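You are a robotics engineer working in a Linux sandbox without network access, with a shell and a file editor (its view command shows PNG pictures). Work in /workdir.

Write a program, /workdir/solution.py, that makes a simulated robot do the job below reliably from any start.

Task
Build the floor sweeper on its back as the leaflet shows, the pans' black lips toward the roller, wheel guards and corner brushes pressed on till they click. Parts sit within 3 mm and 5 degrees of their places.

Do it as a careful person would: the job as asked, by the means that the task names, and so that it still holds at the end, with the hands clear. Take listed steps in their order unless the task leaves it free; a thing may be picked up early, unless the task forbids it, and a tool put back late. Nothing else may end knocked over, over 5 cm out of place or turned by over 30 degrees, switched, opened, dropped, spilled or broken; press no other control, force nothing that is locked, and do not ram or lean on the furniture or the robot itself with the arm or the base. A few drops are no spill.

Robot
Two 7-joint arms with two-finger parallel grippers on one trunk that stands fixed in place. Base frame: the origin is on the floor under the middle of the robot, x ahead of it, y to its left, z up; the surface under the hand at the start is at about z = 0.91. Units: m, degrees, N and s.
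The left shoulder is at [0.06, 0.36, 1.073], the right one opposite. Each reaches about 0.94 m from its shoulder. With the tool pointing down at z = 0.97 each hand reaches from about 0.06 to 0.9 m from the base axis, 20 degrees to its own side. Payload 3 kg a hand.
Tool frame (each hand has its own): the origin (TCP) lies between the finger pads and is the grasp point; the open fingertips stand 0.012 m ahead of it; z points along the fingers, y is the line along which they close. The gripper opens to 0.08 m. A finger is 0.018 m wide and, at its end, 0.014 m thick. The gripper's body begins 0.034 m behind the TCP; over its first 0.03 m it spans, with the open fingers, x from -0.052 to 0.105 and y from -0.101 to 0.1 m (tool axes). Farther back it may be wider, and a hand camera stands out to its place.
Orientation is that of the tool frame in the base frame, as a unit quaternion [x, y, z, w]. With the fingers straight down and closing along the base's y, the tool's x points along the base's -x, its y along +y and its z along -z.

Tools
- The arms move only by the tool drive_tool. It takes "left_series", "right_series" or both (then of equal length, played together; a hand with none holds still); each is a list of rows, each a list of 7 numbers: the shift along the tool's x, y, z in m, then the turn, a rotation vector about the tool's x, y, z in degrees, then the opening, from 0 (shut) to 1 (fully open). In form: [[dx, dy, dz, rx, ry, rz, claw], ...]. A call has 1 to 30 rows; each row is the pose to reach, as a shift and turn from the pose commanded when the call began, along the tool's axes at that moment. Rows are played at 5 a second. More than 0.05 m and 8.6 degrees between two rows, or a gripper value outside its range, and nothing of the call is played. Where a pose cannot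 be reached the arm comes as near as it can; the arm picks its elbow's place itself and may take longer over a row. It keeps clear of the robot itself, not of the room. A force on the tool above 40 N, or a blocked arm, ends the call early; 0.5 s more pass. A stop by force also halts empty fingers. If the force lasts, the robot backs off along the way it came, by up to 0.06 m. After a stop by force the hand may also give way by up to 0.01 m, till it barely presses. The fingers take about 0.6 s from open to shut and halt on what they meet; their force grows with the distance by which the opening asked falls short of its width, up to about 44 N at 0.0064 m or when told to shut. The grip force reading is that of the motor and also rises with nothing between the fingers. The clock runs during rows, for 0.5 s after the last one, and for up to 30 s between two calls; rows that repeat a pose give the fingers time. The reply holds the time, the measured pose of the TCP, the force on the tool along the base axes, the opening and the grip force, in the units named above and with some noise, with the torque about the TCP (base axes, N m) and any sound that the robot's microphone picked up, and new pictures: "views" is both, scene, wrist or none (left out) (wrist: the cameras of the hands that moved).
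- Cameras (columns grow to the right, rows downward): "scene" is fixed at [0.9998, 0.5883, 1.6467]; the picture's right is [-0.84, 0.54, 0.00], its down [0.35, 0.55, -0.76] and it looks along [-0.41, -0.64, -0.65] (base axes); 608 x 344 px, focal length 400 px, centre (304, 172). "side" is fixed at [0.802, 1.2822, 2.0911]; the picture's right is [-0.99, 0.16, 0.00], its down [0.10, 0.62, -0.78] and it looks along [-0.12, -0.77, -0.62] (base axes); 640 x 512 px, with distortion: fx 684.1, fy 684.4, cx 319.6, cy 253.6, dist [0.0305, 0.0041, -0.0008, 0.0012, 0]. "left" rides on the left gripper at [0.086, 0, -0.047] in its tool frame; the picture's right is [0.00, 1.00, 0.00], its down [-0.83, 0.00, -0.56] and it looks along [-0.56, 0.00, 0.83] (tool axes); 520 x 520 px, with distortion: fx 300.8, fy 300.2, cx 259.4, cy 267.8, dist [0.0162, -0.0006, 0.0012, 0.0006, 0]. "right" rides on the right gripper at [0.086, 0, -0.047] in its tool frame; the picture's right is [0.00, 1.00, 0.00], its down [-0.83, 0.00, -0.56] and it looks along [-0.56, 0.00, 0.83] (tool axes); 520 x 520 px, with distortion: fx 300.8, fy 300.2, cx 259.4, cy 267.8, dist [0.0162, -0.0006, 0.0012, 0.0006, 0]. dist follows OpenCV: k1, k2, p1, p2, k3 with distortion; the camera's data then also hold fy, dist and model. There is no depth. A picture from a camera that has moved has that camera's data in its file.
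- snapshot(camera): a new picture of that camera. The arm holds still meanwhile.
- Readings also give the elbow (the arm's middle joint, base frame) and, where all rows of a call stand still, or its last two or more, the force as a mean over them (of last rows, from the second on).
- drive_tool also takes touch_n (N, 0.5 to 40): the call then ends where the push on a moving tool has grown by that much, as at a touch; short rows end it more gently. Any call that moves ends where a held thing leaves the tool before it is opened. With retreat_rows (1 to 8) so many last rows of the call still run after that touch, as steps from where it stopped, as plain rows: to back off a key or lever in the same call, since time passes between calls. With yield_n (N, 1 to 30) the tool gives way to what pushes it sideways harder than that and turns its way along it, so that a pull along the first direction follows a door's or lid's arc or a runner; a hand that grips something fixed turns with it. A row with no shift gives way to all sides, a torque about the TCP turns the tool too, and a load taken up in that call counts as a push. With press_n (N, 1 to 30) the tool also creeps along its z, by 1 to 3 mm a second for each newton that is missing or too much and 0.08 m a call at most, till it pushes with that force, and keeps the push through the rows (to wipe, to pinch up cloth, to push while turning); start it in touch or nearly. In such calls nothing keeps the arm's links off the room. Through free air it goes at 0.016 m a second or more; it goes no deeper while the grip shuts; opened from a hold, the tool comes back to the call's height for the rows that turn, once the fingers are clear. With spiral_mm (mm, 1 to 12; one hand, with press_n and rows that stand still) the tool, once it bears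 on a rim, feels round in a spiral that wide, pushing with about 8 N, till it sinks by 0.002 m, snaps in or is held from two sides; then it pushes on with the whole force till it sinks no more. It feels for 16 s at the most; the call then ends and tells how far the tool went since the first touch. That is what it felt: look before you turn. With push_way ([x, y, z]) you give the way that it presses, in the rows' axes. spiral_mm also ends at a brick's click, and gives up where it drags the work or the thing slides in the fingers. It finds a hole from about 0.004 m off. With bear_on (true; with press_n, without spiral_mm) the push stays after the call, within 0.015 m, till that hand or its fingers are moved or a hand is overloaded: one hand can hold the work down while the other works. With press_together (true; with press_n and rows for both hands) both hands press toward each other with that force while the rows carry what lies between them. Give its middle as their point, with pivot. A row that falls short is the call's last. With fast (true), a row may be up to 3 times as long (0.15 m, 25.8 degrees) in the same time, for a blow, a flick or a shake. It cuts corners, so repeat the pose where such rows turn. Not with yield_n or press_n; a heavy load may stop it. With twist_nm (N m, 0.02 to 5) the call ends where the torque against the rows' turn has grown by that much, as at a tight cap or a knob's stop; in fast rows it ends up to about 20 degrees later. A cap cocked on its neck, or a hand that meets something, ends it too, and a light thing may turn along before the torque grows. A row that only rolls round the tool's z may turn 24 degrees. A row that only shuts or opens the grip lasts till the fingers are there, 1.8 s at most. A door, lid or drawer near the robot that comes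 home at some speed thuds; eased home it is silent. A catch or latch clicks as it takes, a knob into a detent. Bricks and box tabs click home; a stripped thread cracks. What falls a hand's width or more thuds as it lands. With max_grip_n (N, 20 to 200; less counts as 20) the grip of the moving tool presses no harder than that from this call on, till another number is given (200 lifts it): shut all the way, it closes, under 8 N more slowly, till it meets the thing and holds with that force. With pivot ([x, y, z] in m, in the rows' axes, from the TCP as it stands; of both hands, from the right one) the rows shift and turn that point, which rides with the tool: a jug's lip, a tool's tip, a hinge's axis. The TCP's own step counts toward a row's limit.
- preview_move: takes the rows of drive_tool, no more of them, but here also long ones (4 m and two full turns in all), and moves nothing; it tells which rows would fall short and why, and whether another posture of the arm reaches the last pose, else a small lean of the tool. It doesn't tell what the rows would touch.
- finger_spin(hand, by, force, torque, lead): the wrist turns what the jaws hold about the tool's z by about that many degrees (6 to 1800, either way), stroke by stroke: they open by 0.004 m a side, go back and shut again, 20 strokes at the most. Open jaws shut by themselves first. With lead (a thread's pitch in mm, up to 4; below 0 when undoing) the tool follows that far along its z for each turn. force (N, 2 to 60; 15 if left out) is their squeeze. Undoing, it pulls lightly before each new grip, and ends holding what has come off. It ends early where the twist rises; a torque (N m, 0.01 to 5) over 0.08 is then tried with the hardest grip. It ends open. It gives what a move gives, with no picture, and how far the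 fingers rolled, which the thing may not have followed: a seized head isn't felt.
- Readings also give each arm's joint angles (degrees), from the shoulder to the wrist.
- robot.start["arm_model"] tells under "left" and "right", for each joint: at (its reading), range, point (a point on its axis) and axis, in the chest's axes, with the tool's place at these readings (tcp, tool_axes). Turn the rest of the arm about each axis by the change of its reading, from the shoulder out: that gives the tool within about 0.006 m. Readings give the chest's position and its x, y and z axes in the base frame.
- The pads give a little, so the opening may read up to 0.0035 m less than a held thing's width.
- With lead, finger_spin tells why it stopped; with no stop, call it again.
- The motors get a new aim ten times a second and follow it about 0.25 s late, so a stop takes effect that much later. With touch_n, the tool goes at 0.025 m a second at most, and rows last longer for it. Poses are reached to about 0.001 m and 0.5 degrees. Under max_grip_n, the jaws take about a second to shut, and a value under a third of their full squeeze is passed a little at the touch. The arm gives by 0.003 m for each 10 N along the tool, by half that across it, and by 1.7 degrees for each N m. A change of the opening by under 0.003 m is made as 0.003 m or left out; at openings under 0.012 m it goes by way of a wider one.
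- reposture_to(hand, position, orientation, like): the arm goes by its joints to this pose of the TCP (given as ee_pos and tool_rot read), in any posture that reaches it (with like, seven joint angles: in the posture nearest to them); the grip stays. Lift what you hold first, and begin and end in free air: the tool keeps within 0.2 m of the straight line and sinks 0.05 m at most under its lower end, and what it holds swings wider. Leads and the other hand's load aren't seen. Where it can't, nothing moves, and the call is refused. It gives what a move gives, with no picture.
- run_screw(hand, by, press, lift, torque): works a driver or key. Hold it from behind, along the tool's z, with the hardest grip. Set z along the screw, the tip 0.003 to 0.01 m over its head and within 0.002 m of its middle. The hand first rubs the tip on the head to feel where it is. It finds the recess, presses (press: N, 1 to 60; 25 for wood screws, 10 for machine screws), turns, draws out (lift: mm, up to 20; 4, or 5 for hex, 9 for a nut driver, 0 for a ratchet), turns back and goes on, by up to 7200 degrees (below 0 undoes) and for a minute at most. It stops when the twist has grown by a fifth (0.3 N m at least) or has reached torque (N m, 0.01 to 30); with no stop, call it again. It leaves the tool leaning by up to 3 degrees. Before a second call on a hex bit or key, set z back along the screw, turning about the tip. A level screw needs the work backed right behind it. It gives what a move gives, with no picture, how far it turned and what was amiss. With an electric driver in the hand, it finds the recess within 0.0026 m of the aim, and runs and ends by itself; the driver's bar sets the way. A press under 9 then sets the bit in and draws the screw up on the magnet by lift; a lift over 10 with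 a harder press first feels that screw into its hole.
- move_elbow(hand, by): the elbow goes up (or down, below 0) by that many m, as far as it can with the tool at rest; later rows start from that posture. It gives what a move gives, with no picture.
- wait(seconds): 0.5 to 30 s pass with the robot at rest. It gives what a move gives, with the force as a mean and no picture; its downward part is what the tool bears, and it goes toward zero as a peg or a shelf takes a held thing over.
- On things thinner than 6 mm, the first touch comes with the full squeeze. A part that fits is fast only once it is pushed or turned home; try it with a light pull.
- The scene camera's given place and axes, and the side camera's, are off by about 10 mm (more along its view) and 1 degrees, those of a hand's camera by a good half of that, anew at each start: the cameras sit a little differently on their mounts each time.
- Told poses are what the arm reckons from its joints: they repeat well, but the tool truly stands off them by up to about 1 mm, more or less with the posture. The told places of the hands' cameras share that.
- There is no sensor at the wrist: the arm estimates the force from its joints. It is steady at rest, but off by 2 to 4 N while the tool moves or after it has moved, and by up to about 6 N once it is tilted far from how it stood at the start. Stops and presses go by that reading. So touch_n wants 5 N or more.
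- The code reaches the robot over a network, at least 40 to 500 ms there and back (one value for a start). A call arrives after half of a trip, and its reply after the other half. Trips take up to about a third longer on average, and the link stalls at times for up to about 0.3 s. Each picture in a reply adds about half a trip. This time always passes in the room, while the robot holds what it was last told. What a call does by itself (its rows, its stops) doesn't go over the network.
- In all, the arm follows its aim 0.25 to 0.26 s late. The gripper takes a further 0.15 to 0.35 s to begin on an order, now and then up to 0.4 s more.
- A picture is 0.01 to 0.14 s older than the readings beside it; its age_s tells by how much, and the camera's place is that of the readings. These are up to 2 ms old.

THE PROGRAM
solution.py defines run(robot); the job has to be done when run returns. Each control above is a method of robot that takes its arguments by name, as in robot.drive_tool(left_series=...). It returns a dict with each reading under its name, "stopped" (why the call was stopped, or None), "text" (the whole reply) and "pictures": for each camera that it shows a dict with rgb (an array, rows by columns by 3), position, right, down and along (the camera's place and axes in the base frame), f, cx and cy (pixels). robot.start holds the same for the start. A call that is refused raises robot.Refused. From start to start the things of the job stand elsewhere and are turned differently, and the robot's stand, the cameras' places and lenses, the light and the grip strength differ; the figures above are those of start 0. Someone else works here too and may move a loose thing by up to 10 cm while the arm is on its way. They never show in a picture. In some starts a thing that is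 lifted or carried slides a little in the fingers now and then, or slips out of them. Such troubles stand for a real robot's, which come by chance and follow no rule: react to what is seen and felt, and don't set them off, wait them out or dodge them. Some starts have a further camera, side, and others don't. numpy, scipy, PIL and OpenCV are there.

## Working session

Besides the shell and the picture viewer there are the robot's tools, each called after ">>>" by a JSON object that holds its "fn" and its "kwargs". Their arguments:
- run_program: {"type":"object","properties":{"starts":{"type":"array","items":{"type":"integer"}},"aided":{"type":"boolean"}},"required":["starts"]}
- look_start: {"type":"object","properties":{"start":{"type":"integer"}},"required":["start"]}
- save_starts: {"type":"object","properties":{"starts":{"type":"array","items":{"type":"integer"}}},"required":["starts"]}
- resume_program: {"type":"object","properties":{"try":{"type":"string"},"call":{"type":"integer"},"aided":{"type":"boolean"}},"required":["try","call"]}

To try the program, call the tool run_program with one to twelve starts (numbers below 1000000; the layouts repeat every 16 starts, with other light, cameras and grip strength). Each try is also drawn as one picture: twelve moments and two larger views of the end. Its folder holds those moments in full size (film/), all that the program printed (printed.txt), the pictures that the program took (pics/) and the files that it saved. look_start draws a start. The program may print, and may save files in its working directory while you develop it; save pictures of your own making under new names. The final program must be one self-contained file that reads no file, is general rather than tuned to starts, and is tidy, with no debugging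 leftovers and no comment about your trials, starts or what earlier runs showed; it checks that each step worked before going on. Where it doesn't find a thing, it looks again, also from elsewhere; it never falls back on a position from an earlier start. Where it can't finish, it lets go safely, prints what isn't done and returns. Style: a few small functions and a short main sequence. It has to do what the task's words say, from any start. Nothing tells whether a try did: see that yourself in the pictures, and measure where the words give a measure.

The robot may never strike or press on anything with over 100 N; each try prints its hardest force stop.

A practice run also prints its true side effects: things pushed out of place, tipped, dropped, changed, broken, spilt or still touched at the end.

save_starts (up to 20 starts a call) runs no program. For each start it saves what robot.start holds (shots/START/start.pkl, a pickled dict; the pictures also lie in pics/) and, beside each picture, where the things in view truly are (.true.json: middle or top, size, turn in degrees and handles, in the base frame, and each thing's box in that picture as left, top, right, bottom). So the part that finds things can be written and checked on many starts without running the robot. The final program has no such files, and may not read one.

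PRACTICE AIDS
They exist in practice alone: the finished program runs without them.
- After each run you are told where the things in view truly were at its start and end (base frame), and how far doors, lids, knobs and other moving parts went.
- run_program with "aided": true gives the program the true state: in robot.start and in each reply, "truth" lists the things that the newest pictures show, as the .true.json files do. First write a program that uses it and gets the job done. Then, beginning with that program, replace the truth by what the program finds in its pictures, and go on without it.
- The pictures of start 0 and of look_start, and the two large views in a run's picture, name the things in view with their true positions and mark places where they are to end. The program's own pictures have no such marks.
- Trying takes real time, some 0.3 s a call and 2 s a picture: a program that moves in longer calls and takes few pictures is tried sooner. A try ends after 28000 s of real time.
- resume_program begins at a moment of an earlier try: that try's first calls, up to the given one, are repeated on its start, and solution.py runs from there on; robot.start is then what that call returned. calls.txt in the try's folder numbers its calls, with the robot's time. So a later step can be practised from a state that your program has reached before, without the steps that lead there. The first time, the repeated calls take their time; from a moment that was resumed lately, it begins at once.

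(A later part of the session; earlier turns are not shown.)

```bash
cd /workdir && wc -l src/*.py x/*.py && cat src/a_geom.py
```

```text
  204 src/a_geom.py
  235 src/b_vision.py
  113 src/c_search.py
  160 src/d_arm.py
  188 src/e_plan.py
  282 src/f_bench.py
  126 src/g_fallen.py
  450 src/h_work.py
   64 x/debug.py
   46 x/drop.py
   13 x/hand.py
   15 x/prec.py
   45 x/survey.py
   25 x/touch.py
 1966 total
"""Builds the floor sweeper: comb, roller, pans, wheels, wheel guards and corner brushes.

Poses are 4 x 4 matrices in the base frame. Shapes are written in mm, all else is in m.
Parts are found by their colours and then measured by fitting their shapes to the edges
that a hand camera sees: on the counter, again in the fingers, and at last in their places.
"""
import copy
import functools
import itertools
from collections import Counter, namedtuple
from dataclasses import dataclass, field

import cv2
import numpy as np
from scipy.ndimage import uniform_filter1d
from scipy.optimize import least_squares, linear_sum_assignment
from scipy.spatial import ConvexHull
from scipy.spatial.transform import Rotation

MM = 0.001
COUNTER_Z = 0.91


# ---------------------------------------------------------------- poses

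def shift(x=0.0, y=0.0, z=0.0):
    pose = np.eye(4)
    pose[:3, 3] = x, y, z
    return pose


def turn(x=0.0, y=0.0, z=0.0):
    """The turn by a rotation vector in degrees."""
    pose = np.eye(4)
    pose[:3, :3] = cv2.Rodrigues(np.radians([x, y, z]))[0]
    return pose


def from_steps(steps):
    """The pose for a shift in m and a rotation vector in degrees."""
    return shift(*steps[:3]) @ turn(*steps[3:])


def to_steps(pose):
    return np.r_[pose[:3, 3], Rotation.from_matrix(pose[:3, :3]).as_rotvec(degrees=True)]


def inverse(pose):
    return np.linalg.inv(pose)


def moved(pose, points):
    return np.asarray(points) @ pose[:3, :3].T + pose[:3, 3]


def at(pose):
    return pose[:3, 3]


def heading(vector):
    return np.degrees(np.arctan2(vector[1], vector[0]))


def apart(a, b):
    return np.linalg.norm(at(a) - at(b))


def unit(vectors):
    return vectors / np.maximum(np.linalg.norm(vectors, axis=-1, keepdims=True), 1e-12)


def first(entry):
    return entry[0]


def ramp(values, low, high):
    return np.clip((values - low) / (high - low), 0, 1)


# ---------------------------------------------------------------- shapes

class Solid:
    """A convex piece of one material, with points along its edges."""

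    def __init__(self, corners_mm, material):
        self.material = material
        self.corners = np.array(corners_mm, float) * MM
        hull = ConvexHull(self.corners)
        self.planes = np.unique(hull.equations.round(6), axis=0)
        self.middle = self.corners.mean(0)
        self.radius = np.linalg.norm(self.corners - self.middle, axis=1).max()
        self.edges = np.vstack([self._edge_points(hull, a, b) for a in range(len(hull.simplices))
                                for b in hull.neighbors[a] if a < b
                                and hull.equations[a, :3] @ hull.equations[b, :3] < 0.9999])

    def _edge_points(self, hull, a, b):
        """Rows of: point, direction of the edge, and the normals of its two faces."""
        start, end = self.corners[np.intersect1d(hull.simplices[a], hull.simplices[b])]
        count = int(np.clip(np.linalg.norm(end - start) / (2.5 * MM), 1, 40))
        points = start + np.outer((np.arange(count) + 0.5) / count, end - start)
        rest = np.r_[unit(end - start), hull.equations[a, :3], hull.equations[b, :3]]
        return np.c_[points, np.tile(rest, (count, 1))]

    def entry(self, eye, rays):
        """How far along each unit ray the solid begins; infinite where the ray misses it."""
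        reach = np.full(len(rays), np.inf)
        way = self.middle - eye
        near = way @ way - (rays @ way) ** 2 < self.radius ** 2
        if near.any():
            slope = rays[near] @ self.planes[:, :3].T
            meet = -(self.planes[:, :3] @ eye + self.planes[:, 3]) / np.where(slope == 0, 1e-12, slope)
            enters = np.where(slope < 0, meet, -np.inf).max(1)
            leaves = np.where(slope >= 0, meet, np.inf).min(1)
            reach[near] = np.where((enters < leaves) & (enters > 0), enters, np.inf)
        return reach

    def top(self, pose, x, y):
        """The highest z of the solid, set at a pose, over places x, y; minus infinity beside it."""
        a, b, c, d = (self.planes @ inverse(pose)).T
        z = -(np.multiply.outer(x, a) + np.multiply.outer(y, b) + d) / np.where(abs(c) < 1e-6, 1e-6, c)
        upper = z[..., c > -1e-6].min(-1)
        return np.where(upper >= z[..., c <= -1e-6].max(-1), upper, -np.inf)


def box(x, y, z, material):
    """A box; a single number for a side stands for that far either way."""
    spans = [(-span, span) if np.isscalar(span) else span for span in (x, y, z)]
    return Solid(list(itertools.product(*spans)), material)


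def lathe(axis, rings, material, middle=(0, 0, 0), sides=32):
    """A round piece about the axis 0, 1 or 2, from rings of (place along it, radius)."""
    angles = np.linspace(0, 2 * np.pi, sides, endpoint=False)
    corners = [(radius * np.cos(a), radius * np.sin(a), place) for place, radius in rings for a in angles]
    return Solid(np.roll(corners, axis + 1, axis=1) + middle, material)


def mirrored(solids, axis):
    """The solids, and their mirror images across the axis."""
    flip = np.where(np.arange(3) == axis, -1, 1)
    return solids + [Solid(solid.corners / MM * flip, solid.material) for solid in solids]


def pin(x, y, foot):
    """A polished pin, whose side mirrors the red round it."""
    return [lathe(2, [(foot, 3.9), (foot + 8, 3.9)], "red", (x, y, 0), 12),
            lathe(2, [(foot + 8, 4), (foot + 9.4, 3)], "pin", (x, y, 0), 16)]


def housing_shape():
    quarter = [box((86, 90), (4.5, 53.5), (28, 40), "red"), box((86, 90), (62.5, 88), (28, 40), "red"),
               box((121, 125), (62.5, 88), (28, 40), "red"), box((62, 86), (7, 9), (4, 9), "red"),
               box((93, 117), (92, 115), (29, 32), "red"),
               lathe(2, [(29, 12), (32, 12)], "red", (105, 115, 0), 24), *pin(105, 115, 32)]
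    side = [box((86, 90), 88, (4, 28), "red"), box((121, 125), 88, (4, 28), "red"),
            box((121, 125), 53.5, (28, 40), "red"), box((96, 121), 10, (4, 40), "red"), *pin(105.5, 0, 40)]
    end = [box(125, (88, 92), (4, 40), "red"), box(86, (26, 29), (4, 13), "red"),
           box(119, (92, 96), (11, 24), "plain")]
    return [box(125, 92, (0, 4), "red"), *mirrored(mirrored(quarter, 1) + side, 0), *mirrored(end, 1)]


def guard_shape():
    return [*mirrored([box((10, 23.5), 92, (0, 4), "black")], 0), *mirrored([box(10, (83, 92), (0, 4), "black")], 1),
            box(10, 33.3, (0, 4), "black"), box(14, 16.5, (4, 14), "black")]


def pan_shape():
    return [box(85, 28.5, (34, 36), "grey"), *mirrored([box((83, 85), 28.5, (0, 34), "grey")], 0),
            box(83, (26.5, 28.5), (0, 34), "grey"), box(83, (-24, 26.5), (0, 2), "plain"),
            box(21, 3.5, (36, 47.5), "grey"), box(77.5, (-28.6, -21.5), (33.9, 36.2), "black")]


def wheel_shape():
    return [lathe(1, [(-7, 22.5), (-5.5, 24), (5.5, 24), (7, 22.5)], "tyre"),
            lathe(1, [(-7.1, 18), (7.1, 18)], "hub"),
            lathe(1, [(-15, 4.5), (-12.5, 7), (12.5, 7), (15, 4.5)], "hub", sides=16),
            lathe(1, [(-19, 3.5), (19, 3.5)], "pin", sides=16)]


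def roller_shape():
    end = [lathe(0, [(74, 10.5), (79, 10.5)], "wood", sides=24), lathe(0, [(79, 4), (92.5, 4)], "vague", sides=12),
           lathe(0, [(92.5, 3.9), (94, 3.9)], "steel", sides=64)]
    return [lathe(0, [(-76.5, 21), (76.5, 21)], "black"), *mirrored(end, 0)]


LEAFLET_LEAN = 0.5
SHAPES = {
    "housing": housing_shape(),
    "comb": [box(85, 6, (0, 4.5), "yellow"),
             Solid([(x, side * y, z) for x in (-83.7, 83.7) for y, z in ((6, 4.5), (3.8, 9)) for side in (1, -1)], "yellow")],
    "roller": roller_shape(),
    "cradle": [box(94, 26.5, (0, 5), "wood"), *mirrored([box((85, 92), 16, (5, 27), "wood"),
               *mirrored([box((85, 92), (4.5, 16), (27, 34), "wood")], 1)], 0)],
    "pan": pan_shape(),
    "wheel": wheel_shape(),
    "rack": [box(145, 26, (0, 5), "wood"), *mirrored([box(140, (15.5, 21.5), (5, 28), "wood"), *mirrored(
        [box((42.5, 109.5), (15.5, 21.5), (28, 35), "wood"), box((118.5, 140), (15.5, 21.5), (28, 35), "wood")], 0),
        box(33.5, (15.5, 21.5), (28, 35), "wood")], 1)],
    "guard": guard_shape(),
    "brush": [lathe(2, [(0, 11.5), (1.5, 13), (9.5, 13)], "blue", sides=72), lathe(2, [(9.5, 11.2), (21, 18), (23, 9)], "bristle")],
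    "leaflet": [Solid([(x, y, z) for x in (-216, 216) for y, z in ((0, 0), (270 * LEAFLET_LEAN, 270), (170, 0))], "plain"),
                box(600, (175, 300), (0, 500), "plain")],
    "bottle": [lathe(2, [(0, 40), (170, 40)], "plain", sides=12)],
}
```

```bash
cd /workdir && cat src/h_work.py
```

```text
# ---------------------------------------------------------------- keeping track of things

SLIDES = grid(y=(-1, 0, 1), z=range(-18, 11))
PIVOTS = grid(y=(-1, 0, 1), z=np.arange(-12, 5, 1.5), pitch=range(-14, 15))
ASTRAY = grid(x=up_to(8, 2), y=up_to(8, 2), z=range(0, 14, 2), pitch=up_to(6, 3))
FIXED = (0.7, 0.7, 0.3, 0.2, 0.2, 0.4)


def sight(bench, view, thing, doubt, trials=None):
    """Fits a thing where it is thought to be, and also from trial poses round there."""
    shape, doubt, others = SHAPES[thing.kind], doubt_of(thing.kind, doubt), bench.solids(thing)
    found = fit([view], shape, thing.pose, doubt, others) if trials is None else hunt(view, shape, thing.pose, trials, doubt, others)
    note("fit", view, thing.kind, thing.pose, found, others)
    return found


def locate(bench, view, part):
    """Measures a loose part anew. Returns how far it is from where it was thought to be."""
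    askew = part.fell and not is_level(part.pose)
    found = sight(bench, view, part, *((SNUG, part.pose @ CLOSE) if askew else (FLAT, part.pose @ NEARBY)))
    distance = np.linalg.norm(gap(part.kind, found.pose, part.pose), axis=1).max()
    if not (found.score > 0.35 if distance < 4 * MM else is_there(part.kind, found, 0.1)):
        raise Trouble(f"the {part.kind} is not where it was")
    part.pose = found.pose
    return distance


def follow_housing(bench, view):
    """Corrects the housing's pose by a close view. Returns whether it is about where it was."""
    found = sight(bench, view, bench.housing, FLAT)
    there = found.score > 0.35 and apart(found.pose, bench.housing.pose) < 5 * MM
    if there:
        bench.set_housing(found.pose)
    return there


def find_housing(bench):
    """Looks for the housing from above, wherever it may have been pushed. Returns the view."""
    known = bench.housing.pose
    for arm, turns in itertools.product(bench.by_turn(), ((0, 40, -40), (90, -90, 60, -60))):
        for view in bench.inspect(arm, moved(known, (0, 0, 0.03)), turns) if arm is bench.active or not bench.active.load else []:
            fits = []
            for guess in (known, search([view], MARKS["housing"], known, (0.3, 0.3), up_to(30, 2), 1, 4 * MM)[0][1]):
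                bench.set_housing(guess)
                fits.append(sight(bench, view, bench.housing, FLAT, guess @ NEARBY))
            found = max(fits, key=lambda found: found.score)
            there = found.score > (0.4 if apart(found.pose, known) < 4 * MM else 0.55)
            bench.set_housing(found.pose if there else known)
            if there:
                return view
    raise Trouble("the housing is not to be seen")


def along_pads(change):
    """As much of a change in the tool's frame as shut fingers allow."""
    return from_steps(to_steps(change) * (1, 0, 1, 0, 1, 0))


def check_hold(bench, arm, view):
    """Notes if the held part has slid or swung in the fingers."""
    part = arm.load
    if not arm.holds():
        raise Trouble(f"the {part.kind} is not between the fingers")
    if part.kind == "roller":  # from so near its bristles give no outline, so it is seated by touch
        return
    level = shift(*at(view.tool)) @ turn(z=heading(view.tool[:3, 1]) - 90)
    ways = [(0.0, None, FIXED), (0.1, SLIDES, (0.5, 0.7, 1, 0.2, 0.2, 0.4))]
    ways += [(0.25, PIVOTS, (0.7, 0.7, 1, 0.2, 1, 0.4))] * (KINDS[part.kind].ends is LONG)
    fits = [(sight(bench, view, part, doubt, None if moves is None else level @ moves @ inverse(level) @ part.pose), margin)
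            for margin, moves, doubt in ways]
    found = max(fits, key=lambda entry: entry[0].score - entry[1])[0]
    if found.score > 0.35 and abs(gap(part.kind, found.pose, part.pose)[:, 2]).max() > 1.5 * MM:
        note("SLID", inverse(part.pose) @ found.pose)
        arm.held = along_pads(inverse(view.tool) @ found.pose @ inverse(arm.held)) @ arm.held
        part.pose = view.tool @ arm.held


def is_home(bench, kind, pose, seat):
    """Whether a part that was seen at a pose is in a seat, as nearly as a picture tells."""
    x, y, z = abs(gap(kind, pose, bench.housing.pose @ seat) @ bench.housing.pose[:3, :3]).max(0) / MM
    return max(x, y) < 3.5 and z < 4 + 2 * KINDS[kind].clicks


def judge(bench, view, part):
    """Where a view shows a part that should be in its seat, and whether it is there."""
    found = sight(bench, view, part, SNUG)
    if found.score < 0.35 or KINDS[part.kind].ends is LONG:
        astray = sight(bench, view, part, (2, 2, 2, 1, 2, 2), part.pose @ ASTRAY)
        found = astray if astray.score > max(found.score + 0.15, 0.5) else found
    there = found.score > 0.3 and is_home(bench, part.kind, found.pose, part.seat)
    note("seat", part.kind, round(float(found.score), 2), there)
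    return found, there


def check_seat(bench, arm, part):
    """Looks whether a part that was let go is in its seat, from other sides if in doubt. If not, it is loose again."""
    fits = []
    for turns in (None, (0, 40, -40), (70, -70, 100, -100)):
        for view in [arm.look()] if turns is None else bench.inspect(arm, at(part.pose), turns):
            if not follow_housing(bench, view):
                find_housing(bench)
            found, there = judge(bench, view, part)
            if there:
                return
            fits.append(found)
    part.pose, part.seat = max(fits, key=lambda found: found.score).pose, None
    raise Trouble(f"the {part.kind} is not in its place")


# ---------------------------------------------------------------- taking and fitting parts

# Ways into a tight seat, one end first and then against that wall: x, y, z in mm and a tilt in degrees.
ENTRIES = {"comb": [(-3, 0, 47, 4), (-3, 0, 38, 4), (1.5, 0, 37, 4), (1.5, 0, 31, 0), (0, 0, 27, 0)],
           "roller": [(-2.5, 0, 18, 3), (-2.5, 0, 10, 3), (2.5, 0, 9, 3), (2.5, 0, 4, 0), (0, 0, 3, 0)],
           "pan": [(-3, -2, 47, 4), (-3, -2, 38, 4), (1.5, -2, 37, 4), (1.5, -2, 31, 0), (0, -2, 28, 0),
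                   (0, 1.3, 22, 0), (0, 1, 7, 0)]}


def hovering(arm, pose):
    return arm.drawn_to(pose @ shift(z=-HOVER))


def taking(way):
    """The tool's pose that takes the part where it now lies."""
    return way.part.pose @ way.twin @ way.grasp


def reach_for(bench, way):
    """Brings the open fingers round a part. Returns False, without that, if it now lies badly for the plan."""
    arm, part = way.arm, way.part
    bench.use(arm)
    for view in bench.inspect(arm, at(part.pose), (0, 40, -40, 80, -80)) if part.kind == "roller" else []:
        locate(bench, view, part)
    arm.opening = opening_for(way.width, way.skew)
    bench.travel(arm, hovering(arm, taking(way)))
    for _ in range(3):
        distance = locate(bench, arm.look(), part)
        if not arm.reaches(taking(way)) or hazard(taking(way), jaws_skin(arm.opening), bench.relief(part)) == np.inf:
            return False
        arm.move(hovering(arm, taking(way)))
        if distance < 5 * MM:
            break
    stopped = arm.move(taking(way), pace=0.005, touch_n=8)
    note("reached", inverse(taking(way)) @ arm.pose, bool(stopped))
    if stopped and apart(arm.pose, taking(way)) > 2 * MM:
        arm.move(hovering(arm, taking(way)), pace=0.015)
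        raise Trouble(f"the hand did not get down to the {part.kind}: {stopped}")
    return True


def swing(bench, way):
    """Turns a part on the counter by closing the fingers on it askew."""
    arm, before = way.arm, way.part.pose
    arm.move(arm.aim, max_grip_n=20)
    arm.grip(0)
    arm.grip(opening_for(way.width))
    arm.move(hovering(arm, arm.aim), pace=0.015, max_grip_n=200)
    change = about(moved(before @ way.twin, (way.grasp[0, 3], 0, 0)), turn(z=way.skew))
    for thing in [way.part] + bench.all("cradle") * (way.part.kind == "roller"):
        thing.pose = change @ thing.pose


def lift(bench, way):
    """Grips a part and lifts it clear."""
    arm, part, goal = way.arm, way.part, taking(way)
    arm.grip(0)
    note("gripped", part.kind, arm.width, arm.reply[arm.side + "_grip_force"], inverse(goal) @ arm.pose)
    arm.load, arm.span, arm.origin = part, way.width, goal @ inverse(way.grasp)
    arm.held = along_pads(inverse(arm.pose) @ goal) @ inverse(way.grasp)
    if not arm.holds():
        raise Trouble(f"the fingers missed the {part.kind}")
    free = arm.drawn_to(shift(z=0.015) @ goal)
    stopped = arm.play(arm.path(goal, free, pace=0.005) + arm.path(free, raised(arm, free), pace=0.015))
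    if stopped:
        raise Trouble(f"lifting the {part.kind} was stopped: {stopped}")
    check_hold(bench, arm, arm.look())


def lower(arm, target, entry=()):
    """Lowers the held part toward a target until it touches, in rows short enough to do so gently."""
    side = min((1, -1), key=lambda side: arm.wrist(target @ turn(y=4 * side) @ inverse(arm.held))[0])
    stops = [target @ shift(side * x * MM, y * MM, z * MM) @ turn(y=side * tilt) for x, y, z, tilt in entry]
    stops = stops or [shift(z=(KINDS[arm.load.kind].depth + 6) * MM) @ target]
    stops = [pose @ inverse(arm.held) for pose in (*stops, shift(z=-3 * MM) @ target)]
    above = arm.drawn_to(shift(z=max(at(arm.aim)[2] - at(stops[0])[2], 0)) @ stops[0])
    arm.move(above)
    arm.play(arm.path(above, stops[0], pace=0.005) + arm.path(*stops, pace=0.002), touch_n=7)
    note("down", inverse(target) @ arm.pose @ arm.held, arm.reply[arm.side + "_contact_force"], arm.reply[arm.side + "_torque"])


def insert(arm, target, entry):
    """Lowers the held part into a seat, feeling for the way in if it lands on a rim. Returns whether it is down."""
    def heights():
        return gap(arm.load.kind, arm.pose @ arm.held, target)[:, 2]

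    spec, before = KINDS[arm.load.kind], np.inf
    lower(arm, target, entry)
    while arm.holds() and (3 + 1.3 * spec.clicks) * MM < heights().max() < before - 2 * MM and np.ptp(heights()) < 7 * MM:
        before = heights().max()
        arm.press(8, spiral_mm=4)
        note("spiral", inverse(target) @ arm.pose @ arm.held, arm.width)
    return heights().max() < spec.perch * MM


def let_go(arm):
    arm.load = None
    arm.grip(opening_for(arm.span))
    arm.move(hovering(arm, arm.aim), pace=0.015)


def carry(bench, way):
    """Brings the held part over its target, and measures it and the housing once more."""
    arm = way.arm
    for again in (True, False):
        bench.travel(arm, raised(arm, bench.housing.pose @ way.target @ inverse(arm.held)))
        view = arm.look()
        check_hold(bench, arm, view)
        if follow_housing(bench, view):
            break
        if again:
            find_housing(bench)


def set_down(bench, way):
    """Lays the held part on a ledge."""
    carry(bench, way)
    way.part.pose = bench.housing.pose @ way.target
    lower(way.arm, way.part.pose)
    let_go(way.arm)


def set_upright(bench, arm):
    """Lets the held part go over a free spot, turned so that it may settle the right way up."""
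    part, pose = arm.load, plan_release(bench, arm)
    note("release", inverse(bench.housing.pose) @ pose, inverse(bench.housing.pose) @ pose @ inverse(arm.held))
    bench.travel(arm, raised(arm, pose @ inverse(arm.held)))
    lower(arm, pose)
    part.pose = pose
    let_go(arm)
    raise Trouble(f"the {part.kind} had to be laid down anew")


def build_in(bench, way, seat):
    """Fits the held part into its seat and lets go."""
    arm, part = way.arm, way.part
    arm.heard = ""
    for attempt in range(3):
        carry(bench, way)
        if insert(arm, bench.housing.pose @ way.target, ENTRIES.get(part.kind, ()) if attempt < 2 else ()):
            let_go(arm)
            part.seat, part.pose, part.clicked = seat, bench.housing.pose @ seat, "snap" in arm.heard
            return check_seat(bench, arm, part)
    raise Trouble(f"the {part.kind} does not go in")


def plan_press(bench, part):
    """An arm, and a pose at which its shut fingertips just touch the middle of a part's top."""
    top = moved(part.pose, (0, 0, max(solid.corners[:, 2].max() for solid in SHAPES[part.kind])))
    ways = list(itertools.product(range(0, 360, 30), up_to(30, 10)))
    poses = np.array([stance(top, heading(part.pose[:3, 0]) + yaw, (0, lean, 0)) @ shift(np.sign(lean) * 7 * MM, 0, -12 * MM)
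                      for yaw, lean in ways])
    costs, relief = np.array([abs(lean) / 5 for _, lean in ways]), bench.relief(part)
    (cost, index), arm = min(((easiest(arm, poses, costs + 3 * (arm is not bench.active), np.inf, jaws_skin(0.0), relief), arm)
                              for arm in bench.arms), key=first)
    if cost == np.inf:
        raise Trouble(f"no hand gets at the {part.kind} to press it")
    return arm, poses[index]


def click_home(bench, part):
    """Presses on a part's top with the shut fingertips until it clicks."""
    arm, pose = plan_press(bench, part)
    above = arm.drawn_to(shift(z=0.015) @ pose)
    bench.use(arm)
    arm.opening, arm.heard = 0, ""
    bench.travel(arm, above)
    arm.move(shift(z=-4 * MM) @ pose, pace=0.002, touch_n=6)
    note("top", arm.side, pose, inverse(pose) @ arm.pose)
    for force in (22, 26, 30):
        if "snap" not in arm.heard:
            arm.press(force)
            note("pressed", force, inverse(pose) @ arm.pose, arm.reply[arm.side + "_contact_force"])
    arm.move(above, pace=0.005)
    part.clicked = "snap" in arm.heard
    if not part.clicked:
        part.seat = None
        bench.mislay(part)
        raise Trouble(f"the {part.kind} does not click")


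# ---------------------------------------------------------------- the job

FARTHER = [moved(turn(z=a), (reach, 0, 0)) for reach, count in ((0.085, 6), (0.16, 12)) for a in range(0, 360, 360 // count)]


def put_back(bench):
    """Returns what the hand still holds to where it was taken from."""
    arm = bench.active
    if arm.holds():
        bench.travel(arm, raised(arm, arm.origin @ inverse(arm.held)))
        lower(arm, arm.origin)
    if arm.load:
        arm.load.pose = arm.origin if arm.holds() else arm.pose @ arm.held
        bench.mislay(arm.load)
        let_go(arm)


def review(bench, views):
    """Checks the loose things that the views show."""
    for thing in [thing for thing in bench.things if thing.seat is None and thing.kind in (*KINDS, *HOLDERS)]:
        if not thing.fell and max(shown(view, thing.kind, thing.pose) for view in views) > 0.8:
            seen = measure(views, thing.kind, thing.pose, FLAT, bench.solids(thing))
            note("review", thing.kind, seen.score, inverse(thing.pose) @ seen.pose)
            if is_there(thing.kind, seen):
                thing.pose = seen.pose
            else:
                bench.mislay(thing)


def look_round(bench, spot):
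    """Views of a spot from several sides."""
    views = []
    for arm in bench.by_turn():
        for turns in ((0, 20, -20), (80, 60, 40), (160, 130, -130), (-80, -60, -40)) if len(views) < 3 else ():
            views += bench.inspect(arm, spot + (0, 0, 0.02), turns, (0, -10, 10, 20, 30))
    return views


def retrieve(bench, views, part, centre, margin=0.0):
    """Puts a part that went astray back on the bench, if the views show it round a spot."""
    views = sorted(views, key=lambda view: -worth(view, part.kind, shift(*centre - below(part)) @ part.pose))[:4]
    found = find_fallen(bench, views, part, centre)
    if is_there(part.kind, found, margin):
        part.seat = next((seat for seat in free_seats(bench, part.kind) if is_home(bench, part.kind, found.pose, seat)), None)
        part.pose, part.fell, part.clicked = found.pose, True, False
        bench.astray.remove(part)
        bench.things.append(part)
        bench.set_housing(bench.housing.pose)


def look_again(bench, kind, mishaps):
    """Frees the hand and looks for the parts of a kind that went astray: where they were last, then all over."""
    put_back(bench)
    views = [find_housing(bench)]
    for part in [part for part in bench.astray if part.kind == kind][:missing(bench, kind)]:
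        views += look_round(bench, below(part))
        review(bench, views)
        retrieve(bench, views, part, below(part))
    take_stock(bench, views)
    if missing(bench, kind):
        for arm in bench.by_turn():
            views += look_over(bench, arm, (0, 40, -40) if mishaps % 2 else (60, -60, 30, -30))
        review(bench, views)
        take_stock(bench, views)
    for part in [part for part in bench.astray if part.kind == kind]:
        for step in FARTHER[:6 if kind in ("comb", "pan", "guard") else None]:
            if missing(bench, kind) and part in bench.astray:
                retrieve(bench, views, part, below(part) + step, 0.1)
    bench.astray = [part for part in bench.astray if part.kind != kind]
    note("views", bench, views)


def unfinished(bench):
    """The kinds of parts that are not all built in, in the leaflet's order."""
    return [kind for kind, spec in KINDS.items()
            if free_seats(bench, kind) or spec.clicks and not all(part.clicked for part in bench.all(kind))]


def choose(bench, kind):
    """The next move for a kind of part. One that has fallen comes first, as it may lie in the way."""
    loose = [part for part in bench.all(kind) if part.seat is None]
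    if not loose:
        raise Trouble(f"no {kind} is to be seen")
    loose = [part for part in loose if part.fell] or loose
    way = NO_PLAN if any(map(is_toppled, loose)) else plan_fitting(bench, loose)
    if way is NO_PLAN:
        way = min((plan_rescue(bench, part) for part in loose if part.fell), key=first, default=NO_PLAN)
    if way is NO_PLAN:
        bench.mislay(loose[0])
        raise Trouble(f"no hand gets at the {kind}")
    return way


def handle(bench, way):
    """Carries out a plan."""
    way.part.tried.append((way.arm, taking(way)))
    if not reach_for(bench, way):
        return None
    if way.skew:
        return swing(bench, way)
    lift(bench, way)
    if way.target is None:
        return set_upright(bench, way.arm)
    seat = next((seat for seat in KINDS[way.part.kind].seats if apart(seat, way.target) < MM), None)
    return set_down(bench, way) if seat is None else build_in(bench, way, seat)


def do_step(bench, kind):
    """Presses home a part that waits for it, or else fits the next one or moves it to where it can be fitted from."""
    for part in bench.all(kind):
        if KINDS[kind].clicks and part.seat is not None and not part.clicked:
            click_home(bench, part)
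            return
    way = choose(bench, kind)
    note("plan", kind, way.arm.side, way.cost, way.width, way.twin, way.grasp, way.target, way.skew)
    try:
        handle(bench, way)
    except (Trouble, bench.robot.Refused):
        if way.arm.load is None:
            bench.mislay(way.part)
        raise


def build(bench):
    """Works through the steps, with a new look round after each mishap; gives up if they go on for one part."""
    mishaps, sure = Counter(), True
    for _ in range(100):
        if not unfinished(bench):
            break
        kind = unfinished(bench)[0]
        step = kind, len(free_seats(bench, kind))
        if mishaps[step] > 6:
            break
        try:
            if sure:
                do_step(bench, kind)
            else:
                look_again(bench, kind, mishaps[step])
            sure = True
        except (Trouble, bench.robot.Refused) as trouble:
            print("looking again:", trouble)
            note("TROUBLE", str(trouble), inverse(bench.housing.pose) @ bench.active.pose, bench.active.width)
            mishaps[step], sure = mishaps[step] + 1, False


def withdraw(bench):
    put_back(bench)
    bench.travel(bench.active, bench.active.parked())


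def run(robot):
    bench = Bench(robot)
    for stage in (survey, build, withdraw):
        try:
            stage(bench)
        except (Trouble, robot.Refused) as trouble:
            print("stopped:", trouble)
    print("not done: " + ", ".join(unfinished(bench)) if unfinished(bench) else "the sweeper is built")
```

```bash
cd /workdir && cat src/b_vision.py src/c_search.py
```

```text
# ---------------------------------------------------------------- pictures

# Mixes of red, green and blue that are higher on a material than beside it.
SIGNATURES = {"red": (1, -1, 0), "yellow": (0, 1, -1), "blue": (-1, 0, 1), "wood": (1, 0, -1),
              "black": (-0.33, -0.33, -0.33), "bristle": (-0.2, -0.2, -0.6)}
# The same for one material in front of another.
PAIR_SIGNATURES = {("pin", "red"): (-1, 1, 0), ("tyre", "red"): (-1, 1, 0), ("hub", "red"): (-1, 1, 0),
                   ("steel", "red"): (-1, 1, 0), ("grey", "red"): (-1, 1, 0), ("black", "red"): (-1, 0.3, 0),
                   ("yellow", "red"): (-0.5, 1, -0.5), ("wood", "red"): (-0.6, 1, -0.2), ("bristle", "red"): (-1, 1, 0),
                   ("black", "wood"): (-1, 0, 0.3), ("bristle", "black"): (0.33, 0.33, 0.33),
                   ("tyre", "wood"): (-1, 0, 1), ("pin", "wood"): (-1, 0, 1), ("steel", "wood"): (-1, 0, 1),
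                   ("hub", "tyre"): (1, 0, -0.5), ("tyre", "hub"): (-1, 0, 0.5), ("bristle", "blue"): (1, 0, -1),
                   ("grey", "black"): (0.33, 0.33, 0.33), ("tyre", "black"): (0.33, 0.33, 0.33)}
UNSURE = {"grey", "tyre", "hub", "steel"}

# Edges in a shape's own frame: points on them, their ways along and outward, and their signatures.
Outline = namedtuple("Outline", "points along outward signatures")
Fit = namedtuple("Fit", "pose score")


def camera_pose(picture):
    pose = shift(*picture["position"])
    pose[:3, :3] = Rotation.from_matrix(np.column_stack([picture[k] for k in ("right", "down", "along")])).as_matrix()
    return pose


def blurred(image, width):
    return cv2.GaussianBlur(image, (0, 0), width)


def balanced(rgb):
    """The picture, scaled so that the counter is a neutral grey of about 1."""
    image = rgb.astype(np.float32)
    pixels = image[::4, ::4].reshape(-1, 3)
    pixels = pixels[(np.ptp(pixels, axis=1) < 0.3 * pixels.max(1)) & (pixels.max(1) < 250)]
    bright = pixels[pixels.sum(1) >= np.percentile(pixels.sum(1), 70)]
    return image / np.median(bright, axis=0)


class View:
    """A picture with its camera. For a hand camera, tool is the hand's pose and blind what hides things."""

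    def __init__(self, picture, camera, tool=None, blind=()):
        self.picture, self.camera, self.tool, self.blind = picture, camera, tool, list(blind)
        self.focal = np.array([picture["f"], picture.get("fy", picture["f"])])
        self.centre = np.array([picture["cx"], picture["cy"]])
        self.dist = np.array(picture.get("dist", np.zeros(5)))
        self.image = blurred(balanced(picture["rgb"]), 0.8)
        self.size = np.array(self.image.shape[1::-1])

    def clear(self):
        """A map of where the fingers hide nothing."""
        clear = np.ones(self.image.shape[:2], np.uint8)
        for solids, pose in self.blind:
            for solid in solids:
                cv2.fillConvexPoly(clear, cv2.convexHull(self.project(moved(pose, solid.corners))[0].astype(np.int32)), 0)
        return clear

    def project(self, points):
        """The pixels of points, and which of them lie in the picture."""
        local = moved(inverse(self.camera), points)
        x, y = np.moveaxis(np.clip(local[..., :2] / np.maximum(local[..., 2:], 0.005), -3, 3), -1, 0)
        k1, k2, p1, p2, k3 = self.dist
        rr = x * x + y * y
        bulge = 1 + rr * (k1 + rr * (k2 + rr * k3))
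        pixels = self.centre + self.focal * np.stack([x * bulge + 2 * p1 * x * y + p2 * (rr + 2 * x * x),
                                                      y * bulge + 2 * p2 * x * y + p1 * (rr + 2 * y * y)], -1)
        return pixels, (local[..., 2] > 0.01) & (rr < 3) & ((pixels > 5) & (pixels < self.size - 6)).all(-1)


def sample(image, pixels):
    return cv2.remap(image, pixels.astype(np.float32), None, cv2.INTER_LINEAR, borderMode=cv2.BORDER_REPLICATE)


def first_hits(eye, points, things):
    """For rays from the eye through points: the distance and the material of what they meet first."""
    reach, material = np.full(len(points), np.inf), np.full(len(points), "", object)
    for solids, pose in things:
        local_eye, rays = moved(inverse(pose), eye), unit(points - eye) @ pose[:3, :3]
        for solid in solids:
            entry = solid.entry(local_eye, rays)
            material[entry < reach] = solid.material
            reach = np.minimum(reach, entry)
    return reach, material


def signature(front, behind):
    """The colour mix that falls across an edge, then 1 if it may as well rise; None if there is no edge."""
    if (front, behind) in PAIR_SIGNATURES:
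        return (*PAIR_SIGNATURES[front, behind], 0)
    if front in SIGNATURES and front != behind:
        return (*SIGNATURES[front], 0)
    if front in UNSURE:
        return 0.33, 0.33, 0.33, 1
    return None


def outline(view, solids, pose, others):
    """The edges of a shape that the view should show."""
    edges = np.vstack([solid.edges for solid in solids])
    front = np.repeat([solid.material for solid in solids], [len(solid.edges) for solid in solids])
    points, along, normal_a, normal_b = np.split(edges, 4, axis=1)
    sight = points - moved(inverse(pose), at(view.camera))
    faces_a, faces_b = (normal_a * sight).sum(1) < 0, (normal_b * sight).sum(1) < 0
    crease = faces_a & faces_b & (((normal_a * normal_b).sum(1) < 0.1) & (front == "grey"))
    keep = ((faces_a != faces_b) | crease) & view.project(moved(pose, points))[1]
    points, along, sight, front, crease = points[keep], along[keep], sight[keep], front[keep], crease[keep]
    outward = unit(np.cross(along, sight))
    outward *= np.sign((outward * (normal_a + normal_b)[keep]).sum(1))[:, None]
    distance = np.linalg.norm(sight, axis=1)
    beside = points + outward * (1.5 * distance / view.focal[0])[:, None]
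    reach, material = first_hits(at(view.camera), moved(pose, np.r_[points, beside]),
                                 [(solids, pose), *others, *view.blind])
    (reach_on, reach_beside), behind = np.split(reach, 2), material[len(points):]
    signatures = [signature(a, b) for a, b in zip(front, behind)]
    flush = (front == behind) & ~crease & (reach_beside < distance + 3 * MM)
    keep = (reach_on > distance - 0.7 * MM) & (reach_beside > distance - 4 * MM) & (behind != "vague") & ~flush
    keep &= np.array([s is not None for s in signatures], bool)
    return Outline(points[keep], along[keep], outward[keep], np.array([s for s, k in zip(signatures, keep) if k]).reshape(-1, 4))


def in_picture(view, edges, pose):
    """The pixels of edges at a pose, and the ways along them and out across them."""
    pixels, ahead, beside = (view.project(moved(pose, edges.points + way * 0.1 * MM))[0] for way in (0, edges.along, edges.outward))
    along = unit(ahead - pixels)
    across = along[:, ::-1] * [1, -1]
    return pixels, along, across * np.sign((across * (beside - pixels)).sum(1))[:, None]


def contrast(inner, outer, signatures):
    """How far the colour falls from inside an edge to outside it, in the way that is expected there."""
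    fall = ((inner - outer) * signatures[..., :3]).sum(-1)
    return np.where(signatures[..., 3] > 0, abs(fall), fall)


def differ(inner, outer, signatures):
    """How surely the broad colours on the two sides of edges differ as expected, and not by shading alone."""
    mix = signatures[..., :3] - signatures[..., :3].mean(-1, keepdims=True)
    a, b = ((colour * mix).sum(-1) / (colour.sum(-1) + 0.3) for colour in (inner, outer))
    hue = ramp((a - b + 0.015) / (np.maximum(abs(a), abs(b)) + 0.015), 0.3, 0.5)
    return hue * ramp(contrast(inner, outer, signatures) / (inner + outer + 0.3).mean(-1), 0, 0.02)


def share(found, edges):
    """The share of the edges that were found, where those along y weigh as much as all others."""
    weights = np.c_[edges.along[:, 1] ** 2, 1 - edges.along[:, 1] ** 2]
    return np.sqrt(((found @ weights + 0.15) / (weights.sum(0) + 0.5)).prod(-1))


def find_edges(view, edges, pose, window):
    """Looks across each expected edge: the pixel found, the way across it, and how clear it is."""
    pixels, along, across = in_picture(view, edges, pose)
    steps = np.arange(-window - 7, window + 8)
    line = pixels[:, None] + steps[None, :, None] * across[:, None]
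    colours = sum(sample(view.image, line + k * along[:, None]) for k in (-1.5, 0, 1.5)) / 3
    broad, signatures = uniform_filter1d(colours, 5, axis=1), edges.signatures[:, None]
    fall = contrast(colours[:, 5:-7], colours[:, 7:-5], signatures)
    clarity = fall[:, 1:-1] / (colours[:, 7:-7].mean(2) + 0.15)
    clarity = np.clip(clarity, 0, 0.4) * (fall[:, 1:-1] >= np.maximum(fall[:, :-2], fall[:, 2:]))
    real = differ(broad[:, 3:-11], broad[:, 11:-3], signatures)
    rows, best = np.arange(len(pixels)), (real * np.sqrt(clarity) * np.exp(-(steps[7:-7] / (window + 1)) ** 2)).argmax(1)
    before, top, after = fall[rows, best], fall[rows, best + 1], fall[rows, best + 2]
    offset = best - window + np.clip(0.5 * (before - after) / np.minimum(before - 2 * top + after, -1e-6), -1, 1)
    return pixels + offset[:, None] * across, across, (real * ramp(clarity, 0.02, 0.08))[rows, best]


def misses(view, edges, pose, found, across):
    """How many pixels the edges that were found lie from those at a pose, and how a step of the pose moves these."""
    relative = inverse(view.camera) @ pose
    local = moved(relative, edges.points)
    pull = np.c_[across, -(across * local[:, :2]).sum(1) / local[:, 2]] * view.focal[0] / local[:, 2:] @ relative[:3, :3]
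    miss = ((found - view.project(moved(pose, edges.points))[0]) * across).sum(1)
    return miss, np.c_[pull, np.radians(np.cross(edges.points, pull))]


def joined(rows):
    return [np.concatenate(column) for column in zip(*rows)]


def fit(views, solids, guess, doubt, others=(), windows=(12, 8, 5, 3, 2)):
    """Fits a shape to the edges in views. Doubt is the guess's, in mm and degrees along its own axes."""
    pose, doubt = guess, np.r_[np.array(doubt[:3]) * MM, doubt[3:]]
    for window in windows:
        seen = [(view, edges) for view in views if len((edges := outline(view, solids, pose, others)).points) >= 8]
        if not seen:
            return Fit(guess, 0.0)
        found = [find_edges(view, edges, pose, window) for view, edges in seen]
        clarity = joined(found)[2]
        for scale in (window, window / 2, window / 4, window / 4):
            miss, slopes = joined(misses(*entry, pose, *lines[:2]) for entry, lines in zip(seen, found))
            weight = clarity / (1 + (miss / scale) ** 2) ** 2 / (1 + scale)
            normal = slopes.T @ (slopes * weight[:, None]) + np.diag(doubt ** -2)
            back = to_steps(inverse(pose) @ guess) / doubt ** 2
            pose = pose @ from_steps(np.linalg.solve(normal, slopes.T @ (weight * miss) + back))
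    return Fit(pose, share(clarity * (abs(miss) < 1.5), Outline(*joined(edges for _, edges in seen))))


def grid(x=(0,), y=(0,), z=(0,), roll=(0,), pitch=(0,), yaw=(0,)):
    """All poses that these shifts in mm and turns in degrees combine to."""
    steps = np.array(list(itertools.product(x, y, z, roll, pitch, yaw)), float)
    poses = np.tile(np.eye(4), (len(steps), 1, 1))
    poses[:, :3, :3], poses[:, :3, 3] = Rotation.from_rotvec(steps[:, 3:], degrees=True).as_matrix(), steps[:, :3] * MM
    return poses


def rate(view, solids, guess, trials, others=(), count=150):
    """For trial poses round a guess: about what share of a shape's edges the view shows, and where these lie."""
    edges = outline(view, solids, guess, others)
    if len(edges.points) < 8:
        return np.zeros(len(trials)), np.zeros((len(trials), 1))
    edges = Outline(*(rows[::len(rows) // count + 1] for rows in edges))
    across = in_picture(view, edges, guess)[2]

    def rate_some(poses):
        pixels, inside = view.project(edges.points @ poses[:, :3, :3].swapaxes(1, 2) + poses[:, None, :3, 3])
        inner, outer = (sample(view.image, pixels + side * across) for side in (-3, 3))
        clarity = ramp(contrast(inner, outer, edges.signatures) / (inner + outer + 0.3).mean(2), 0.015, 0.06)
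        return share(inside * clarity * differ(inner, outer, edges.signatures), edges), (pixels * across).sum(2)

    return joined(rate_some(trials[k:k + 100]) for k in range(0, len(trials), 100))


def hunt(view, solids, guess, trials, doubt, others=(), count=3):
    """Fits a shape from a guess, and from those trial poses round it at which the view shows most of its edges."""
    fits = [fit([view], solids, guess, doubt, others, (8, 5, 3, 2))]
    merits, offsets = rate(view, solids, guess, trials, others)
    for _ in range(count):
        best = merits.argmax()
        if merits[best] > 0:
            fits.append(fit([view], solids, trials[best], doubt, others, (6, 4, 3, 2)))
            merits[((offsets - offsets[best]) ** 2).mean(1) < 16] = 0
    return max(fits, key=lambda found: found.score)


# ---------------------------------------------------------------- finding things

# A mark: a clue shows at this height on these patches (x, y, length, width) and not on those; in mm.
Mark = namedtuple("Mark", "clue height on off")


def rim(length, width, gap=3, band=6):
    """Four patches round a rectangle."""
    return [*[(0, s * (width + band + 2 * gap) / 2, length, band) for s in (1, -1)],
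            *[(s * (length + band + 2 * gap) / 2, 0, band, width) for s in (1, -1)]]


def corners_of(x, y, length, width):
    return [(a * x, b * y, length, width) for a in (1, -1) for b in (1, -1)]


MARKS = {
    "bottle": [Mark("green", 20, [(0, 0, 50, 50)], []), Mark("green", 100, [(0, 0, 50, 50)], [])],
    "housing": [Mark("red", 30, [(0, 0, 250, 184)], rim(250, 184, 8, 25)),
                Mark("red", 33, corners_of(105, 112, 22, 26), corners_of(60, 120, 40, 20) + corners_of(150, 80, 24, 40))],
    "comb": [Mark("yellow", 6, [(0, 0, 168, 10)], rim(170, 12, 4, 8))],
    "roller": [Mark("dark", 30, [(0, 0, 156, 38)], rim(160, 50, 8, 10))],
    "rack": [Mark("wood", 25, [(0, 19, 280, 8), (0, -19, 280, 8)], rim(290, 56, 10, 10))],
    "cradle": [Mark("wood", 8, [(87, 0, 14, 52), (-87, 0, 14, 52), (0, 24, 160, 6), (0, -24, 160, 6)], rim(188, 54, 8, 10)),
               Mark("dark", 30, [(0, 0, 156, 38)], rim(160, 50, 8, 10))],
    "guard": [Mark("dark", 3, [(17, 0, 10, 180), (-17, 0, 10, 180), (0, 0, 24, 60)], rim(47, 184)),
              Mark("dark", 3, [(0, 0, 44, 60), (0, 88, 44, 6), (0, -88, 44, 6)], [(0, 58, 14, 42), (0, -58, 14, 42)])],
    "pan": [Mark("dark", 36, [(0, 0, 154, 4)], [(0, 13, 160, 10), (0, -13, 160, 10), (88, 0, 10, 14), (-88, 0, 10, 14)])],
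    "brush": [Mark("blue", 6, [(0, 0, 26, 26)], rim(34, 34, 4, 6)), Mark("tuft", 22, [(0, 0, 26, 26)], rim(40, 40, 4, 6))],
}


def clue_in(view, clue):
    """A map from 0 to 1 of a colour or texture that gives things away."""
    red, green, blue = cv2.split(view.image)
    total = red + green + blue + 0.1
    warm = np.minimum(red - blue, green - blue) / total
    if clue == "green":
        return ramp((green - np.maximum(red, blue)) / total, 0.05, 0.12)
    if clue == "red":
        return ramp(np.minimum(red - green, red - 2 * green + blue) / total, 0.02, 0.08)
    if clue == "yellow":
        return ramp(warm, 0.15, 0.23)
    if clue == "wood":
        return ramp(warm, 0.035, 0.07) * ramp((red - green) / total, 0.01, 0.04) * (warm < 0.22)
    if clue == "blue":
        return ramp((blue - red) / total, 0.06, 0.14)
    light = cv2.blur(cv2.dilate(cv2.blur(total, (5, 5)), np.ones((61, 61), np.uint8)), (61, 61))
    if clue == "dark":
        colour = np.maximum.reduce([abs(red - green), abs(green - blue), abs(blue - red)]) / (total + 0.3)
        return (1 - ramp(total / light, 0.3, 0.55)) * (1 - ramp(colour, 0.07, 0.14))
    if clue == "tuft":
        rough = blurred(abs(total - blurred(total, 2)), 3) / light
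        return ramp(1 - total / light, 0.15, 0.35) * ramp(rough, 0.004, 0.015)
    return np.clip((blurred(total, 1.5) - blurred(total, 5)) / light, -0.05, 0.05) * view.clear


def clue_map(views, clue, points):
    """A clue at points in the room, as the mean over the views that show them; near views count more."""
    total, weights = 0.0, 1e-9
    for view in views:
        pixels, inside = view.project(points)
        weight = inside * sample(view.clear, pixels) / ((points - at(view.camera)) ** 2).sum(-1) ** 2
        total, weights = total + weight * sample(clue_in(view, clue), pixels), weights + weight
    return (total / weights).astype(np.float32)


def stencil(patches, yaw, cell):
    """A kernel that takes the mean over turned patches."""
    half = int(max((np.hypot(abs(x) + a / 2, abs(y) + b / 2) for x, y, a, b in patches), default=0) * MM / cell) + 1
    kernel = np.zeros((2 * half + 1, 2 * half + 1), np.uint8)
    for x, y, length, width in patches:
        corners = [(x + a * length / 2, y + b * width / 2, 0) for a, b in ((1, 1), (1, -1), (-1, -1), (-1, 1))]
        pixels = moved(turn(z=yaw), corners)[:, :2] * MM / cell + half
        cv2.fillConvexPoly(kernel, (pixels * 16).round().astype(np.int32), 1, shift=4)
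    return kernel.astype(np.float32) / max(kernel.sum(), 1)


def search(views, marks, frame, size, yaws, count, cell=2.5 * MM):
    """The likeliest places of a thing on the counter round a frame, best first, as (merit, pose)."""
    xs, ys = (np.arange(-half, half, cell) for half in size)
    ground = np.stack([*np.meshgrid(xs, ys), np.zeros((len(ys), len(xs)))], -1)
    maps = {key: clue_map(views, key[0], moved(frame, ground + (0, 0, key[1] * MM))) for key in {m[:2] for m in marks}}
    merits = np.ones((len(yaws), len(ys), len(xs)), np.float32)
    for merit, yaw in zip(merits, yaws):
        for mark in marks:
            on, off = (cv2.filter2D(maps[mark[:2]], -1, stencil(patches, yaw, cell), borderType=cv2.BORDER_CONSTANT)
                       for patches in (mark.on, mark.off))
            merit *= np.maximum(on - off, 0) ** (1 / len(marks))
    found, best = [], merits.max(0)
    for _ in range(count):
        row, column = np.unravel_index(best.argmax(), best.shape)
        yaw = yaws[merits[:, row, column].argmax()]
        found.append((best[row, column], frame @ shift(xs[column], ys[row]) @ turn(z=yaw)))
        cv2.circle(best, (int(column), int(row)), int(0.025 / cell), 0, -1)
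    return found


def find_leaflet(views, housing, cell=5 * MM):
    """The leaflet leans behind the housing, on the plane where its print agrees between the views."""
    xs, heights = np.meshgrid(np.arange(-0.6, 0.6, cell), np.arange(0, 0.25, cell))
    sheet = np.stack([xs, heights * LEAFLET_LEAN, heights], -1)
    columns, found = abs(np.subtract.outer(np.arange(-0.21, 0.2101, cell), (-0.136, 0, 0.136))).min(1) < 0.041, []
    prints = [clue_in(view, "print") for view in views]
    for y, yaw in itertools.product(np.arange(0.13, 0.42, cell), range(-8, 9, 2)):
        foot = housing @ shift(y=y) @ turn(z=yaw)
        seen = [view.project(moved(foot, sheet)) for view in views]
        layers = np.array([sample(image, pixels) * inside for image, (pixels, inside) in zip(prints, seen)])
        agreement = np.convolve((layers.sum(0) ** 2 - (layers ** 2).sum(0)).sum(0), columns, "same")
        found.append((agreement.max(), foot @ shift(x=xs[0, agreement.argmax()])))
    return max(found, key=first)[1]
```

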